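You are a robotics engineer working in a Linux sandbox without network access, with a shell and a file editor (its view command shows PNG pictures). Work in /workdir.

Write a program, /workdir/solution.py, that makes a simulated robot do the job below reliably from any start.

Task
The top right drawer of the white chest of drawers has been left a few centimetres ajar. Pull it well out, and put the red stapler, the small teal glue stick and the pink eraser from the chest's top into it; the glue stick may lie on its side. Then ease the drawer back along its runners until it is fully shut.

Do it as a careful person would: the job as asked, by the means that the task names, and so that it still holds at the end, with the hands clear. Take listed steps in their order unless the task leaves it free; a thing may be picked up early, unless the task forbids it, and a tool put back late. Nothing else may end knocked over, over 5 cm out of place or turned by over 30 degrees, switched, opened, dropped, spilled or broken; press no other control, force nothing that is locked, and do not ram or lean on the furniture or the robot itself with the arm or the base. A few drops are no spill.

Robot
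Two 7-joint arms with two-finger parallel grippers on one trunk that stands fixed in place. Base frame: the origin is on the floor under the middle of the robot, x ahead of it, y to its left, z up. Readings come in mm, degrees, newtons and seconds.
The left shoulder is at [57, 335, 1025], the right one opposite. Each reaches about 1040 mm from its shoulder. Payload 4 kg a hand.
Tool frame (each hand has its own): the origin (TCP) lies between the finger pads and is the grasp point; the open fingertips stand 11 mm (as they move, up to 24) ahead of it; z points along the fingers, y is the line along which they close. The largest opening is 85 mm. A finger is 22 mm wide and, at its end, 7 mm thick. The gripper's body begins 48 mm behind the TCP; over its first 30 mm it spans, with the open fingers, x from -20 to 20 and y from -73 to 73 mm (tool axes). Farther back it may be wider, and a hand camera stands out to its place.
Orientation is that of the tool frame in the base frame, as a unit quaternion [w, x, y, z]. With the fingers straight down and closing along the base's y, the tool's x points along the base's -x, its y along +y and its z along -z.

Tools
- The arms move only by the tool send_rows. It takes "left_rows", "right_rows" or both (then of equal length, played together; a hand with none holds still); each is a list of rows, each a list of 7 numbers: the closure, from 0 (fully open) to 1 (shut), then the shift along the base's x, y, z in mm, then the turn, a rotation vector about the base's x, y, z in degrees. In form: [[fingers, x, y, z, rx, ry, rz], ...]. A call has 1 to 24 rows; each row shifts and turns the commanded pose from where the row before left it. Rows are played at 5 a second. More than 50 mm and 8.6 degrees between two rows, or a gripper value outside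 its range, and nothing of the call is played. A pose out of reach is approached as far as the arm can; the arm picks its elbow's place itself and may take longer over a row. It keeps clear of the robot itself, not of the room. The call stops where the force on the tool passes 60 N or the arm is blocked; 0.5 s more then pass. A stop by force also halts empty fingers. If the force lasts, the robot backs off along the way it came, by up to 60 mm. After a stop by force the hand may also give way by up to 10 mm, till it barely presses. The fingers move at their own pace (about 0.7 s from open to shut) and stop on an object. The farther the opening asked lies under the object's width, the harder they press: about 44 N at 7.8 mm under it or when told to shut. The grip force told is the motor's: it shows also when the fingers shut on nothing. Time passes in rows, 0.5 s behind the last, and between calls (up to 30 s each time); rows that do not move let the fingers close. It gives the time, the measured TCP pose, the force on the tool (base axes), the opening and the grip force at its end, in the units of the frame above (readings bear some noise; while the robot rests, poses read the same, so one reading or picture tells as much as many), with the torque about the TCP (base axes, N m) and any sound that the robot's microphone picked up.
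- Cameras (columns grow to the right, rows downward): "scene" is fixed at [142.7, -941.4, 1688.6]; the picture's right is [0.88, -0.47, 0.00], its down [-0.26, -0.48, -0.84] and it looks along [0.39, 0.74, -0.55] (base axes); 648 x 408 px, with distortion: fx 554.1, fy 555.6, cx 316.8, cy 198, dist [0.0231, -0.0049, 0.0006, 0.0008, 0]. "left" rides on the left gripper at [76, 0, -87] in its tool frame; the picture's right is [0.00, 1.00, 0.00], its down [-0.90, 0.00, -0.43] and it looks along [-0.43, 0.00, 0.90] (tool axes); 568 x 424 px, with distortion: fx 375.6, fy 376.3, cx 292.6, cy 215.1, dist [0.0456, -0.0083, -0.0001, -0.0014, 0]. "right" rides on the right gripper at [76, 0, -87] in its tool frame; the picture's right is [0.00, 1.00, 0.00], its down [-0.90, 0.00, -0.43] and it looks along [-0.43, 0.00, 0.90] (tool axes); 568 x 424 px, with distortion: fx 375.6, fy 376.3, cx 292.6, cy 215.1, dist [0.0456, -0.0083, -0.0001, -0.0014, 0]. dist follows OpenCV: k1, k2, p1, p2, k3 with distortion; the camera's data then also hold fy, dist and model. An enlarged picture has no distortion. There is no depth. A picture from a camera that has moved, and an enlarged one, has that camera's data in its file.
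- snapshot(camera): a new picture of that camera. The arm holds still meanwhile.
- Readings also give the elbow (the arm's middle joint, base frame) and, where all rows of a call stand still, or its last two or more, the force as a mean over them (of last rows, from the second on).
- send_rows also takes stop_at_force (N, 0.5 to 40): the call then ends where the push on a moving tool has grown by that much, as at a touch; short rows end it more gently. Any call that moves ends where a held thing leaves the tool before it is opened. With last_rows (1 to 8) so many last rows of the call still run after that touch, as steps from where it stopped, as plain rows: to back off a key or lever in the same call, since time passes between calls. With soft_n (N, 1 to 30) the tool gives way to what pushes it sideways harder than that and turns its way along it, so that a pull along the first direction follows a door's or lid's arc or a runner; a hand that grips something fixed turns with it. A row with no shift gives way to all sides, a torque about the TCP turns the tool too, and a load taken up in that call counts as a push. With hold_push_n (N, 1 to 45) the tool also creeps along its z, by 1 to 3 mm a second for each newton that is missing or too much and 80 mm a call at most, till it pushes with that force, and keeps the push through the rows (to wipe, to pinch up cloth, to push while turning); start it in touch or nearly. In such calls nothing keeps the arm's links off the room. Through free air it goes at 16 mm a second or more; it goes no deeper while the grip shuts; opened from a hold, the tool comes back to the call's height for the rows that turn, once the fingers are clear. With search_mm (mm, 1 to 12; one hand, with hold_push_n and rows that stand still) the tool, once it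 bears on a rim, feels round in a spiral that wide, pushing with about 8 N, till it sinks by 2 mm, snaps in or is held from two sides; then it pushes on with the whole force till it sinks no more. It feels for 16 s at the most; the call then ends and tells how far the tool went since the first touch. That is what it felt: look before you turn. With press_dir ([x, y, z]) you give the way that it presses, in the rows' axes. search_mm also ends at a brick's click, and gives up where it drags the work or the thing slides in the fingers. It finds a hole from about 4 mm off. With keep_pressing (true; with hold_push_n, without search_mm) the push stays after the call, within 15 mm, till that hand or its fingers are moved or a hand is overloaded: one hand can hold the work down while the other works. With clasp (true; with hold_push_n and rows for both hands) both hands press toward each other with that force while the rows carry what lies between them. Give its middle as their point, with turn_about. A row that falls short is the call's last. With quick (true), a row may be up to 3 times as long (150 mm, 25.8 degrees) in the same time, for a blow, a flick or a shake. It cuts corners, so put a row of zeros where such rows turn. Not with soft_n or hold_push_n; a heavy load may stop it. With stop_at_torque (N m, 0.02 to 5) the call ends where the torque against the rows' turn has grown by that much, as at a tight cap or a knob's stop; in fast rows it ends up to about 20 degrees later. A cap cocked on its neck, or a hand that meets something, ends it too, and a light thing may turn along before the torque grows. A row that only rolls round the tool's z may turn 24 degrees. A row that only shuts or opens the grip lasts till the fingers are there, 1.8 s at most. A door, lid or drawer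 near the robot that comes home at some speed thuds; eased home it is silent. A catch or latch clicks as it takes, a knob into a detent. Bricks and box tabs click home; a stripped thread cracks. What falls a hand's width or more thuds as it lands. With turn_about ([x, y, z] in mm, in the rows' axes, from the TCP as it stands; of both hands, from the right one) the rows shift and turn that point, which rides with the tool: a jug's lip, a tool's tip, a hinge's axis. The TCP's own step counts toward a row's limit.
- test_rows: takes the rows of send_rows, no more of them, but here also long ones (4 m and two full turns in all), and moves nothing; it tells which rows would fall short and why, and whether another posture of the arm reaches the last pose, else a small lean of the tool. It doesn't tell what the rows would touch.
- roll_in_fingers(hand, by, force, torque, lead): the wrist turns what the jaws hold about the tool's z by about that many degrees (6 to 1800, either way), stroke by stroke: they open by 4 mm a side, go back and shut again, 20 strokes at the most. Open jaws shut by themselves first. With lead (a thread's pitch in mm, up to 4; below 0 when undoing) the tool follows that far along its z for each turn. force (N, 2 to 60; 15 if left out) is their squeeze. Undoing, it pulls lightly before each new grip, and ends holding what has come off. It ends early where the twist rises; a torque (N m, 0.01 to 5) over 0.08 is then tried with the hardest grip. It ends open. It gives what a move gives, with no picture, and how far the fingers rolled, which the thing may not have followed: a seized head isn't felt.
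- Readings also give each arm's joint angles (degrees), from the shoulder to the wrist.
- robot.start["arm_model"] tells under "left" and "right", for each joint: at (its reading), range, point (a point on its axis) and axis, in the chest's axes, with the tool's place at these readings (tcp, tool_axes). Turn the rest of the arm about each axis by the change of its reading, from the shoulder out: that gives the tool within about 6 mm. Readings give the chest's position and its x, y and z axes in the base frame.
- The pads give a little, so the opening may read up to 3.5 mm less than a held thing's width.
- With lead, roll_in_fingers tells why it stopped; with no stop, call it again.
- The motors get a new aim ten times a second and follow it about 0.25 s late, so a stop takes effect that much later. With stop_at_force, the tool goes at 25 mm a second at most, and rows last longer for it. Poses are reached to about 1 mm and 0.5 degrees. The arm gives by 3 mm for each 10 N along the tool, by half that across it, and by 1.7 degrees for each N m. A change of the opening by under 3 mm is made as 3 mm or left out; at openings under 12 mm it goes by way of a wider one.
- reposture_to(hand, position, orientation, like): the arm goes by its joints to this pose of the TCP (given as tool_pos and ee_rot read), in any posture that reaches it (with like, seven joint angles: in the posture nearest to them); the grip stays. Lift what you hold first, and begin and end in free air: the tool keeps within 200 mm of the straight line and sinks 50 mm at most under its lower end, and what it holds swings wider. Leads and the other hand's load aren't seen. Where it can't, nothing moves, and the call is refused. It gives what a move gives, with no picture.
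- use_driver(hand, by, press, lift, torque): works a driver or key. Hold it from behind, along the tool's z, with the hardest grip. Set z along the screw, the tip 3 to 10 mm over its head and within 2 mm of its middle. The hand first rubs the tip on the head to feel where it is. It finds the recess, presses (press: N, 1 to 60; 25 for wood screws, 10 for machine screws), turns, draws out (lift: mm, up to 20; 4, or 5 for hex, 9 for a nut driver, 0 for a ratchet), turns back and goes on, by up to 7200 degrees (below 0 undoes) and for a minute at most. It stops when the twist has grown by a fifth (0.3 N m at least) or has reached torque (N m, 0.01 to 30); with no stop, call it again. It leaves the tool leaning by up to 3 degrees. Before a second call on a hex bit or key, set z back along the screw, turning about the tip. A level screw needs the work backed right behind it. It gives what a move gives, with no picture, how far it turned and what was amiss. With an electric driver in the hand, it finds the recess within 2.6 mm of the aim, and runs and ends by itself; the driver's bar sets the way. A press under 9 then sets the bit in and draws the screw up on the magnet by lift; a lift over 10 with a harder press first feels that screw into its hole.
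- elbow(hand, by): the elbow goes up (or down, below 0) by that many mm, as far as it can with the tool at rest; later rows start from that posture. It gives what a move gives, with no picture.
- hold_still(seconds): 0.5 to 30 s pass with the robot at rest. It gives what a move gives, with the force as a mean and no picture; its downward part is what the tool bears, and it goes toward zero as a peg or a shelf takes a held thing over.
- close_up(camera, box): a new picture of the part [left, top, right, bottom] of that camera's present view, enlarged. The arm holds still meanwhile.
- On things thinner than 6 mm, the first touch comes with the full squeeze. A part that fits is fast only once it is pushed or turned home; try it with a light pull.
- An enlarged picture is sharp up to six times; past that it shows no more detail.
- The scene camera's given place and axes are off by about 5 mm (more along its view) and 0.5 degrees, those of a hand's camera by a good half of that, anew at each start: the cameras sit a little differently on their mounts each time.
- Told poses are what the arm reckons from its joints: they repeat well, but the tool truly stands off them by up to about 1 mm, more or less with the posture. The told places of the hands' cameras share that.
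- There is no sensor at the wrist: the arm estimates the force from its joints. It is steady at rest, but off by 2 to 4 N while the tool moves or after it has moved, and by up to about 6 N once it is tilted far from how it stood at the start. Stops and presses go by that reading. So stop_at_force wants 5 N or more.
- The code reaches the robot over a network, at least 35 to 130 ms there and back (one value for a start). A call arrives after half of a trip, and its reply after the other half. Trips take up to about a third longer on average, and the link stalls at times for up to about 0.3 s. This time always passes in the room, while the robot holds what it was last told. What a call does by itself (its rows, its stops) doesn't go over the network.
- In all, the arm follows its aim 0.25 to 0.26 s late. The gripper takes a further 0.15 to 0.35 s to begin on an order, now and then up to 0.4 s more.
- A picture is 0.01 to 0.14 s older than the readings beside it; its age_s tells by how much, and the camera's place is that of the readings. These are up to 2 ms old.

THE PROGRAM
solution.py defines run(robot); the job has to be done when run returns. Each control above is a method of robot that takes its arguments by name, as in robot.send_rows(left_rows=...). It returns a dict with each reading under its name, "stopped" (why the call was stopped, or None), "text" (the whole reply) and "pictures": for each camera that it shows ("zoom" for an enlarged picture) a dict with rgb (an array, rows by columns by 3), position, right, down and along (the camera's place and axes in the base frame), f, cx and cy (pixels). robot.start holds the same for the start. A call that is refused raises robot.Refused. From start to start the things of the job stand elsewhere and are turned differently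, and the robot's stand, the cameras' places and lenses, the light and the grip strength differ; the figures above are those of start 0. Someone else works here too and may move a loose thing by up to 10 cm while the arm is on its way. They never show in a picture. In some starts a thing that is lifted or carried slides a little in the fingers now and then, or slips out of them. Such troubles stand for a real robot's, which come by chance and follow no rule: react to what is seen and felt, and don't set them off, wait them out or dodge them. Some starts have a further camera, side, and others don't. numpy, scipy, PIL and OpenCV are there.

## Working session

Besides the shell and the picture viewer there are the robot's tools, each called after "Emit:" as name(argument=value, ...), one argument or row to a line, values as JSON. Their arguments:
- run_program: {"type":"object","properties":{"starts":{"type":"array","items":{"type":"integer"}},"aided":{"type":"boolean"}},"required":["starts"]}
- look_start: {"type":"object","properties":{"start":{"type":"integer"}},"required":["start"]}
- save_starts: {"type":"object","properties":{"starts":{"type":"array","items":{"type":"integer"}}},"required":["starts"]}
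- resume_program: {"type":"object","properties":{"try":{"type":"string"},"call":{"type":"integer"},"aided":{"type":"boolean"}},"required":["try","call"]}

Start 0 reads:
clock: 0.0
left_tool_pos: [405.6, 216.6, 1135.2]
left_ee_rot: [0.0, 0.0, 1.0, 0.0]
left_contact_force: [0.0, 0.0, 0.0]
left_wrist_torque: [0.0, 0.0, 0.0]
left_width: 85.2
left_grasp_force: 0.0
left_joint angles: [-27.9, 13.3, -59.1, 81.6, 11.4, 91.4, 149.8]
left_elbow: [137.1, 380.0, 1434.9]
right_tool_pos: [339.9, -160.7, 1179.1]
right_ee_rot: [0.0, 0.0, 1.0, 0.0]
right_contact_force: [0.0, 0.0, 0.0]
right_wrist_torque: [0.0, 0.0, 0.0]
right_width: 85.2
right_grasp_force: 0.0
right_joint angles: [34.0, 2.0, 3.2, 80.0, 0.0, 97.9, 149.2]
right_elbow: [75.8, -325.9, 1445.0]
chest position: [-0.1, -0.2, 1024.8]
chest axes: [[1.0, 0.0, 0.0], [0.0, 1.0, 0.0], [0.0, 0.0, 1.0]]
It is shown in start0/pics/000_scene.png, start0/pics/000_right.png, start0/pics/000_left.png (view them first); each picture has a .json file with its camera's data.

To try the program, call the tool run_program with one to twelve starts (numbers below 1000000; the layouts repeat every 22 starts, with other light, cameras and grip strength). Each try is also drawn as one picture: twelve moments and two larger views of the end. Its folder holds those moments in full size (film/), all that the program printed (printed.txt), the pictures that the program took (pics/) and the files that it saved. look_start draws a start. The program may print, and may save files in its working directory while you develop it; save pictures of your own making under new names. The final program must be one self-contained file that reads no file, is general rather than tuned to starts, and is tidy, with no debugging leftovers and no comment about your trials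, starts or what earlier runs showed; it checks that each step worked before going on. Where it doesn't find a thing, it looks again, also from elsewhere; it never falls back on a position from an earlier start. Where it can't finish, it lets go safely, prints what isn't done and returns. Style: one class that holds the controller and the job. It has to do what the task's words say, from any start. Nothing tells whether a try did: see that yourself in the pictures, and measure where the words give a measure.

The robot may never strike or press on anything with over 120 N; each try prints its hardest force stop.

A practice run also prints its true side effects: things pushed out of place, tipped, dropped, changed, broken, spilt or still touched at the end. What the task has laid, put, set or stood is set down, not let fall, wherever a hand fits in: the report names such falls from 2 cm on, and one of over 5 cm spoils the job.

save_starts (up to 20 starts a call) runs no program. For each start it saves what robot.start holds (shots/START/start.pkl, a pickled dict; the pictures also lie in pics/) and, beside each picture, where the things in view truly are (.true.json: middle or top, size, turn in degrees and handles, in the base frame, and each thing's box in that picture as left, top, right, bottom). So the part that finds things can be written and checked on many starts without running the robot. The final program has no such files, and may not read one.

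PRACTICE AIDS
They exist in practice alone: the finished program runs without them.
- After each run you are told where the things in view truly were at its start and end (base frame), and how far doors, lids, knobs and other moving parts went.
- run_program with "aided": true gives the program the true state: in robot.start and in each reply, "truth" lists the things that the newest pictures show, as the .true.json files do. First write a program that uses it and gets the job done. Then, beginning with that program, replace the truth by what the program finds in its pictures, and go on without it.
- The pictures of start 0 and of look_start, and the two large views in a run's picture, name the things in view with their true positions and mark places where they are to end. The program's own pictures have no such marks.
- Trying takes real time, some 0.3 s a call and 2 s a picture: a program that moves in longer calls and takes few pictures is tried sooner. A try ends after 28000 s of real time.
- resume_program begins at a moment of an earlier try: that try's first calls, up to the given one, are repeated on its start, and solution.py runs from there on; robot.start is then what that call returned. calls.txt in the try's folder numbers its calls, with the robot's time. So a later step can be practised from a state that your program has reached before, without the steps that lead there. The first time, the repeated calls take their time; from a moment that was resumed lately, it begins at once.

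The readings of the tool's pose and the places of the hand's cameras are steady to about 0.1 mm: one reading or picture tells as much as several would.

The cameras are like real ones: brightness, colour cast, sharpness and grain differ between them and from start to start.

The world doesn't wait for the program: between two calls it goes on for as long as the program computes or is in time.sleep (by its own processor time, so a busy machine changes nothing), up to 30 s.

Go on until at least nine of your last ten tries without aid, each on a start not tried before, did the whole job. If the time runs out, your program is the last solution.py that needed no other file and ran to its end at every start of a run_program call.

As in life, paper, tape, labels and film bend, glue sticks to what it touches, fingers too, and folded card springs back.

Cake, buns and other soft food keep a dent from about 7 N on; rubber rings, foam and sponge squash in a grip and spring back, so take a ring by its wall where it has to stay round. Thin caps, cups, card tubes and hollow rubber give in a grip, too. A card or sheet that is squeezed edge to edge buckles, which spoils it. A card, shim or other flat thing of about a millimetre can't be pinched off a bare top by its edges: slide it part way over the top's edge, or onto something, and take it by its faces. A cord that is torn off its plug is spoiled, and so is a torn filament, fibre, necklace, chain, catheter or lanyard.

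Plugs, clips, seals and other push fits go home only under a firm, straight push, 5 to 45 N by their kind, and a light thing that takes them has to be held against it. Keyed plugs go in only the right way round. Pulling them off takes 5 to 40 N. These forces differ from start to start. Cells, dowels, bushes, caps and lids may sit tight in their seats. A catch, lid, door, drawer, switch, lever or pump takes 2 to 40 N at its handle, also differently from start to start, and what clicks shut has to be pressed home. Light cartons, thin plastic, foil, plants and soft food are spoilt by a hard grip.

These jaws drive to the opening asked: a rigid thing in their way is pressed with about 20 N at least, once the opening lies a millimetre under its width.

```bash
cd /workdir; ls -laR . | head -50; for f in start0/pics/*.json; do echo $f; cat $f; echo; done; python3 -c "import cv2, numpy, scipy; print(cv2.__version__, numpy.__version__, scipy.__version__)"; nproc; free -g
```

```text
.:
total 16
drwxr-xr-x  4 agent agent 4096 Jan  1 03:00 .
drwxr-xr-x 22 root  root  4096 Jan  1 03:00 ..
drwxr-xr-x  2 agent agent 4096 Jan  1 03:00 pics
drwxr-xr-x  3 agent agent 4096 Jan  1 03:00 start0

./pics:
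total 8
drwxr-xr-x 2 agent agent 4096 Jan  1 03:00 .
drwxr-xr-x 4 agent agent 4096 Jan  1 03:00 ..

./start0:
total 12
drwxr-xr-x 3 agent agent 4096 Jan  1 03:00 .
drwxr-xr-x 4 agent agent 4096 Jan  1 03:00 ..
drwxr-xr-x 2 agent agent 4096 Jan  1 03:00 pics

./start0/pics:
total 964
drwxr-xr-x 2 agent agent   4096 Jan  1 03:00 .
drwxr-xr-x 3 agent agent   4096 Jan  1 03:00 ..
-rw-r--r-- 1 agent agent    271 Jan  1  1970 000_left.json
-rw-r--r-- 1 agent agent 334097 Jan  1  1970 000_left.png
-rw-r--r-- 1 agent agent    275 Jan  1  1970 000_right.json
-rw-r--r-- 1 agent agent 315143 Jan  1  1970 000_right.png
-rw-r--r-- 1 agent agent    275 Jan  1  1970 000_scene.json
-rw-r--r-- 1 agent agent 313472 Jan  1  1970 000_scene.png
start0/pics/000_left.json
{"position": [328.8, 216.6, 1222.8], "right": [0.0006, 1.0, 0.0003], "down": [0.9023, -0.0007, 0.4311], "along": [0.4311, -0.0, -0.9023], "f": 375.6, "cx": 292.6, "cy": 215.1, "fy": 376.3, "dist": [0.0456, -0.0083, -0.0001, -0.0014, 0], "model": "radial", "age_s": 0.033}
start0/pics/000_right.json
{"position": [263.2, -160.2, 1266.5], "right": [0.0008, 1.0, 0.0002], "down": [0.9023, -0.0008, 0.4312], "along": [0.4312, -0.0003, -0.9023], "f": 375.6, "cx": 292.6, "cy": 215.1, "fy": 376.3, "dist": [0.0456, -0.0083, -0.0001, -0.0014, 0], "model": "radial", "age_s": 0.015}
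start0/pics/000_scene.json
{"position": [142.7, -941.4, 1688.6], "right": [0.8823, -0.4708, 0.0], "down": [-0.2582, -0.4838, -0.8362], "along": [0.3936, 0.7378, -0.5484], "f": 554.1, "cx": 316.8, "cy": 198.0, "fy": 555.6, "dist": [0.0231, -0.0049, 0.0006, 0.0008, 0], "model": "radial", "age_s": 0.048}
4.12.0 2.3.5 1.16.1
2
               total        used        free      shared  buff/cache   available
Mem:               3           0           3           0           0           3
Swap:              0           0           0
```

View /workdir/start0/pics/000_scene.png

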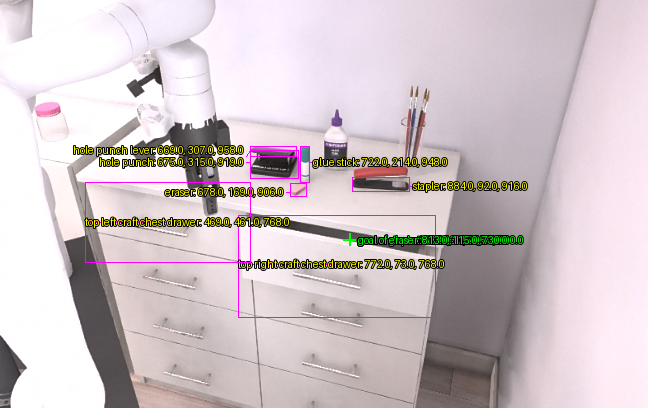

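View /workdir/start0/pics/000_right.png

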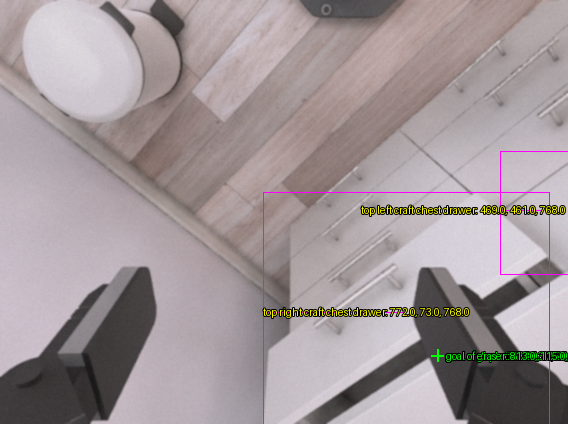

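View /workdir/start0/pics/000_left.png

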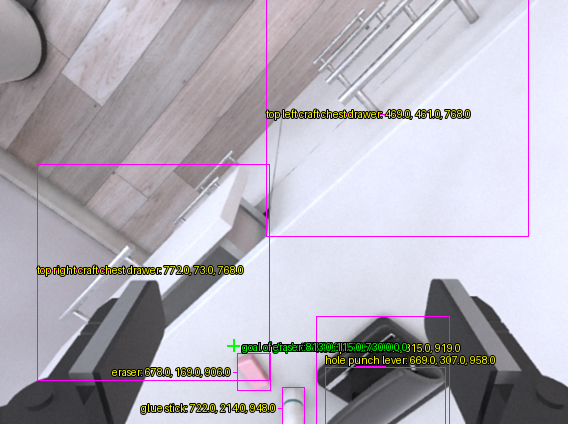

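Emit:
save_starts(
  starts=[0,1,2,3,4,5,6,7,8,9,10,11],
)

```text
shots/0: start.pkl, pics/000_scene.true.json, pics/000_right.true.json, pics/000_left.true.json
shots/1: start.pkl, pics/000_scene.true.json, pics/000_right.true.json, pics/000_left.true.json, pics/000_side.true.json
shots/2: start.pkl, pics/000_scene.true.json, pics/000_right.true.json, pics/000_left.true.json, pics/000_side.true.json
shots/3: start.pkl, pics/000_scene.true.json, pics/000_right.true.json, pics/000_left.true.json, pics/000_side.true.json
shots/4: start.pkl, pics/000_scene.true.json, pics/000_right.true.json, pics/000_left.true.json, pics/000_side.true.json
shots/5: start.pkl, pics/000_scene.true.json, pics/000_right.true.json, pics/000_left.true.json, pics/000_side.true.json
shots/6: start.pkl, pics/000_scene.true.json, pics/000_right.true.json, pics/000_left.true.json, pics/000_side.true.json
shots/7: start.pkl, pics/000_scene.true.json, pics/000_right.true.json, pics/000_left.true.json
shots/8: start.pkl, pics/000_scene.true.json, pics/000_right.true.json, pics/000_left.true.json
shots/9: start.pkl, pics/000_scene.true.json, pics/000_right.true.json, pics/000_left.true.json
shots/10: start.pkl, pics/000_scene.true.json, pics/000_right.true.json, pics/000_left.true.json, pics/000_side.true.json
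shots/11: start.pkl, pics/000_scene.true.json, pics/000_right.true.json, pics/000_left.true.json
```

```bash
cd /workdir; ls -R shots/1; cat shots/0/pics/000_scene.true.json; echo; python3 -c "
import pickle
s=pickle.load(open('shots/1/start.pkl','rb'))
for k,v in s.items():
    if k=='pictures':
        for c,p in v.items():
            print(c,{a:(b.shape if hasattr(b,'shape') and b.ndim==3 else b) for a,b in p.items()})
    else: print(k,repr(v))
"
```

```text
shots/1:
pics
start.pkl

shots/1/pics:
000_left.json
000_left.png
000_left.true.json
000_right.json
000_right.png
000_right.true.json
000_scene.json
000_scene.png
000_scene.true.json
000_side.json
000_side.png
000_side.true.json
{"time_s": 0.0, "things": [{"name": "top right craft chest drawer", "centre": [772.0, 73.0, 768.0], "handles": [[640.0, -59.0, 786.0]], "moves": "slides", "axis": [-0.71, -0.71, 0.0], "now": 60.0, "shut_open": [0.0, 343.0], "box": [238, 215, 435, 317]}, {"name": "glue stick", "centre": [722.0, 214.0, 948.0], "size": [25.0, 24.0, 97.0], "yaw": 158.0, "tilt": 0, "foot_top_z": [900.0, 997.0], "box": [300, 146, 309, 182]}, {"name": "top right craft chest drawer inside", "top": [813.0, 115.0, 730.0], "size": [399.0, 354.0], "yaw": -45.0}, {"name": "stapler", "centre": [884.0, 92.0, 916.0], "size": [150.0, 38.0, 32.0], "yaw": 146.0, "tilt": 0, "foot_top_z": [900.0, 932.0], "box": [352, 177, 409, 191]}, {"name": "eraser", "centre": [678.0, 169.0, 906.0], "size": [45.0, 20.0, 12.0], "yaw": -155.0, "tilt": 0, "foot_top_z": [900.0, 912.0], "box": [290, 183, 306, 196]}, {"name": "hole punch lever", "centre": [669.0, 307.0, 958.0], "handles": [[652.0, 287.0, 972.0]], "moves": "turns", "axis": [0.77, -0.64, 0.0], "pivot": [694.0, 337.0, 934.0], "now": -0.0, "shut_open": [0.0, 16.0], "box": [250, 146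, 296, 156]}, {"name": "hole punch", "centre": [675.0, 315.0, 919.0], "size": [115.0, 105.0, 38.0], "yaw": -40.0, "tilt": 0, "foot_top_z": [900.0, 938.0], "box": [250, 150, 298, 178]}, {"name": "top left craft chest drawer", "centre": [469.0, 461.0, 768.0], "handles": [[337.0, 329.0, 786.0]], "moves": "slides", "axis": [-0.71, -0.71, 0.0], "now": 0.0, "shut_open": [0.0, 343.0], "box": [85, 182, 250, 262]}]}
stopped None
text 'clock: 0.0\nleft_tool_pos: [458.8, -25.9, 1147.3]\nleft_ee_rot: [0.0, 0.0, 1.0, 0.002]\nleft_contact_force: [0.0, 0.0, 0.0]\nleft_wrist_torque: [0.0, 0.0, 0.0]\nleft_width: 85.1\nleft_grasp_force: 0.2\nleft_joint angles: [42.5, 33.3, 2.1, 41.9, -1.1, 104.9, 139.0]\nleft_elbow: [233.9, 178.0, 1376.0]\nright_tool_pos: [394.2, -510.5, 1145.8]\nright_ee_rot: [0.0, 0.0, 1.0, 0.0]\nright_contact_force: [0.0, 0.0, 0.0]\nright_wrist_torque: [0.0, 0.0, 0.0]\nright_width: 85.1\nright_grasp_force: 0.1\nright_joint angles: [1.8, 9.6, 37.8, 79.3, -5.9, 93.0, -144.7]\nright_elbow: [134.2, -334.2, 1439.1]\nchest position: [-0.0, -0.1, 1024.7]\nchest axes: [[1.0, -0.0002, 0.0], [0.0002, 1.0, 0.0], [0.0, 0.0, 1.0]]'
clock 0.0
left_tool_pos [458.8, -25.9, 1147.3]
left_ee_rot [0.0, 0.0, 1.0, 0.002]
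left_contact_force [0.0, 0.0, 0.0]
left_wrist_torque [0.0, 0.0, 0.0]
left_width 85.1
left_grasp_force 0.2
left_joint angles [42.5, 33.3, 2.1, 41.9, -1.1, 104.9, 139.0]
left_elbow [233.9, 178.0, 1376.0]
right_tool_pos [394.2, -510.5, 1145.8]
right_ee_rot [0.0, 0.0, 1.0, 0.0]
right_contact_force [0.0, 0.0, 0.0]
right_wrist_torque [0.0, 0.0, 0.0]
right_width 85.1
right_grasp_force 0.1
right_joint angles [1.8, 9.6, 37.8, 79.3, -5.9, 93.0, -144.7]
right_elbow [134.2, -334.2, 1439.1]
chest position [-0.0, -0.1, 1024.7]
chest axes [[1.0, -0.0002, 0.0], [0.0002, 1.0, 0.0], [0.0, 0.0, 1.0]]
scene {'position': array([ 342.2, -327.8, 1868.7]), 'right': array([ 0.6518, -0.7584,  0.    ]), 'down': array([-0.7275, -0.6253, -0.2825]), 'along': array([ 0.2142,  0.1841, -0.9593]), 'f': 444.2, 'cx': 316.8, 'cy': 198.0, 'fy': 445.4, 'dist': array([ 0.0231, -0.0049,  0.0006,  0.0008,  0.    ]), 'model': 'radial', 'age_s': 0.046, 'rgb': (408, 648, 3)}
right {'position': array([ 317.6, -510.1, 1233.2]), 'right': array([-1.7e-03,  1.0e+00,  5.0e-04]), 'down': array([0.9026, 0.0013, 0.4303]), 'along': array([ 0.4303,  0.0011, -0.9026]), 'f': 375.6, 'cx': 292.6, 'cy': 215.1, 'fy': 376.3, 'dist': array([ 0.0456, -0.0083, -0.0001, -0.0014,  0.    ]), 'model': 'radial', 'age_s': 0.049, 'rgb': (424, 568, 3)}
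left {'position': array([ 382.2,  -25.8, 1234.8]), 'right': array([-0.0016,  1.    ,  0.0034]), 'down': array([ 0.9029, -0.    ,  0.4299]), 'along': array([ 0.4299,  0.0038, -0.9029]), 'f': 375.6, 'cx': 292.6, 'cy': 215.1, 'fy': 376.3, 'dist': array([ 0.0456, -0.0083, -0.0001, -0.0014,  0.    ]), 'model': 'radial', 'age_s': 0.046, 'rgb': (424, 568, 3)}
side {'position': array([ 418.5,  527.5, 1452.8]), 'right': array([-0.9966, -0.0823,  0.    ]), 'down': array([-0.0443,  0.5367, -0.8426]), 'along': array([ 0.0693, -0.8398, -0.5385]), 'f': 617.4, 'cx': 337.8, 'cy': 281.7, 'fy': 617.6, 'dist': array([-0.018 ,  0.0074,  0.001 , -0.0002,  0.    ]), 'model': 'radial', 'age_s': 0.034, 'rgb': (552, 696, 3)}
arm_model {'left': {'at': [42.46, 33.27, 2.09, 41.91, -1.06, 104.94, 139.01], 'range': [[-175.0, 175.0], [-126.0, 126.0], [-175.0, 175.0], [2.0, 145.0], [-175.0, 175.0], [-117.0, 117.0], [-175.0, 175.0]], 'point': [[60.0, 330.0, -128.4], [63.6, 334.0, 0.0], [153.1, 260.8, 175.9], [234.0, 178.0, 351.7], [381.9, 41.0, 404.9], [459.0, -26.4, 432.1], [458.9, -26.1, 264.6]], 'axis': [[0.0, 0.0, -1.0], [0.6751, 0.7377, 0.0], [0.4047, -0.3703, 0.8361], [0.6522, 0.7578, 0.02], [0.7293, -0.6344, 0.2561], [0.6559, 0.7549, 0.0021], [0.0001, 0.0027, -1.0]], 'slides': [False, False, False, False, False, False, False], 'tcp': [459.0, -25.7, 122.6], 'tool_axes': [[-1.0, -0.0001, -0.0001], [-0.0001, 1.0, 0.0027], [0.0001, 0.0027, -1.0]]}, 'right': {'at': [1.81, 9.57, 37.81, 79.32, -5.87, 93.05, -144.71], 'range': [[-175.0, 175.0], [-126.0, 126.0], [-175.0, 175.0], [2.0, 145.0], [-175.0, 175.0], [-117.0, 117.0], [-175.0, 175.0]], 'point': [[60.0, -330.0, -128.4], [60.2, -335.4, 0.0], [95.3, -340.6, 207.5], [133.9, -334.4, 414.3], [307.5, -449.5, 424.8], [393.9, -510.5, 430.5], [394.1, -510.3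, 263.0]], 'axis': [[0.0, 0.0, 1.0], [-0.0316, 0.9995, 0.0], [-0.1661, -0.0052, -0.9861], [0.5793, 0.8087, -0.1019], [-0.815, 0.577, -0.0537], [0.5778, 0.8162, 0.0003], [-0.0006, 0.0, 1.0]], 'slides': [False, False, False, False, False, False, False], 'tcp': [394.2, -510.3, 121.0], 'tool_axes': [[-1.0, 0.0, -0.0006], [0.0, 1.0, 0.0], [0.0006, 0.0, -1.0]]}}
```

Emit:
save_starts(
  starts=[12,13,14,15,16,17,18,19,20,21],
)

```text
shots/12: start.pkl, pics/000_scene.true.json, pics/000_right.true.json, pics/000_left.true.json, pics/000_side.true.json
shots/13: start.pkl, pics/000_scene.true.json, pics/000_right.true.json, pics/000_left.true.json, pics/000_side.true.json
shots/14: start.pkl, pics/000_scene.true.json, pics/000_right.true.json, pics/000_left.true.json, pics/000_side.true.json
shots/15: start.pkl, pics/000_scene.true.json, pics/000_right.true.json, pics/000_left.true.json, pics/000_side.true.json
shots/16: start.pkl, pics/000_scene.true.json, pics/000_right.true.json, pics/000_left.true.json, pics/000_side.true.json
shots/17: start.pkl, pics/000_scene.true.json, pics/000_right.true.json, pics/000_left.true.json, pics/000_side.true.json
shots/18: start.pkl, pics/000_scene.true.json, pics/000_right.true.json, pics/000_left.true.json, pics/000_side.true.json
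shots/19: start.pkl, pics/000_scene.true.json, pics/000_right.true.json, pics/000_left.true.json, pics/000_side.true.json
shots/20: start.pkl, pics/000_scene.true.json, pics/000_right.true.json, pics/000_left.true.json, pics/000_side.true.json
shots/21: start.pkl, pics/000_scene.true.json, pics/000_right.true.json, pics/000_left.true.json
```

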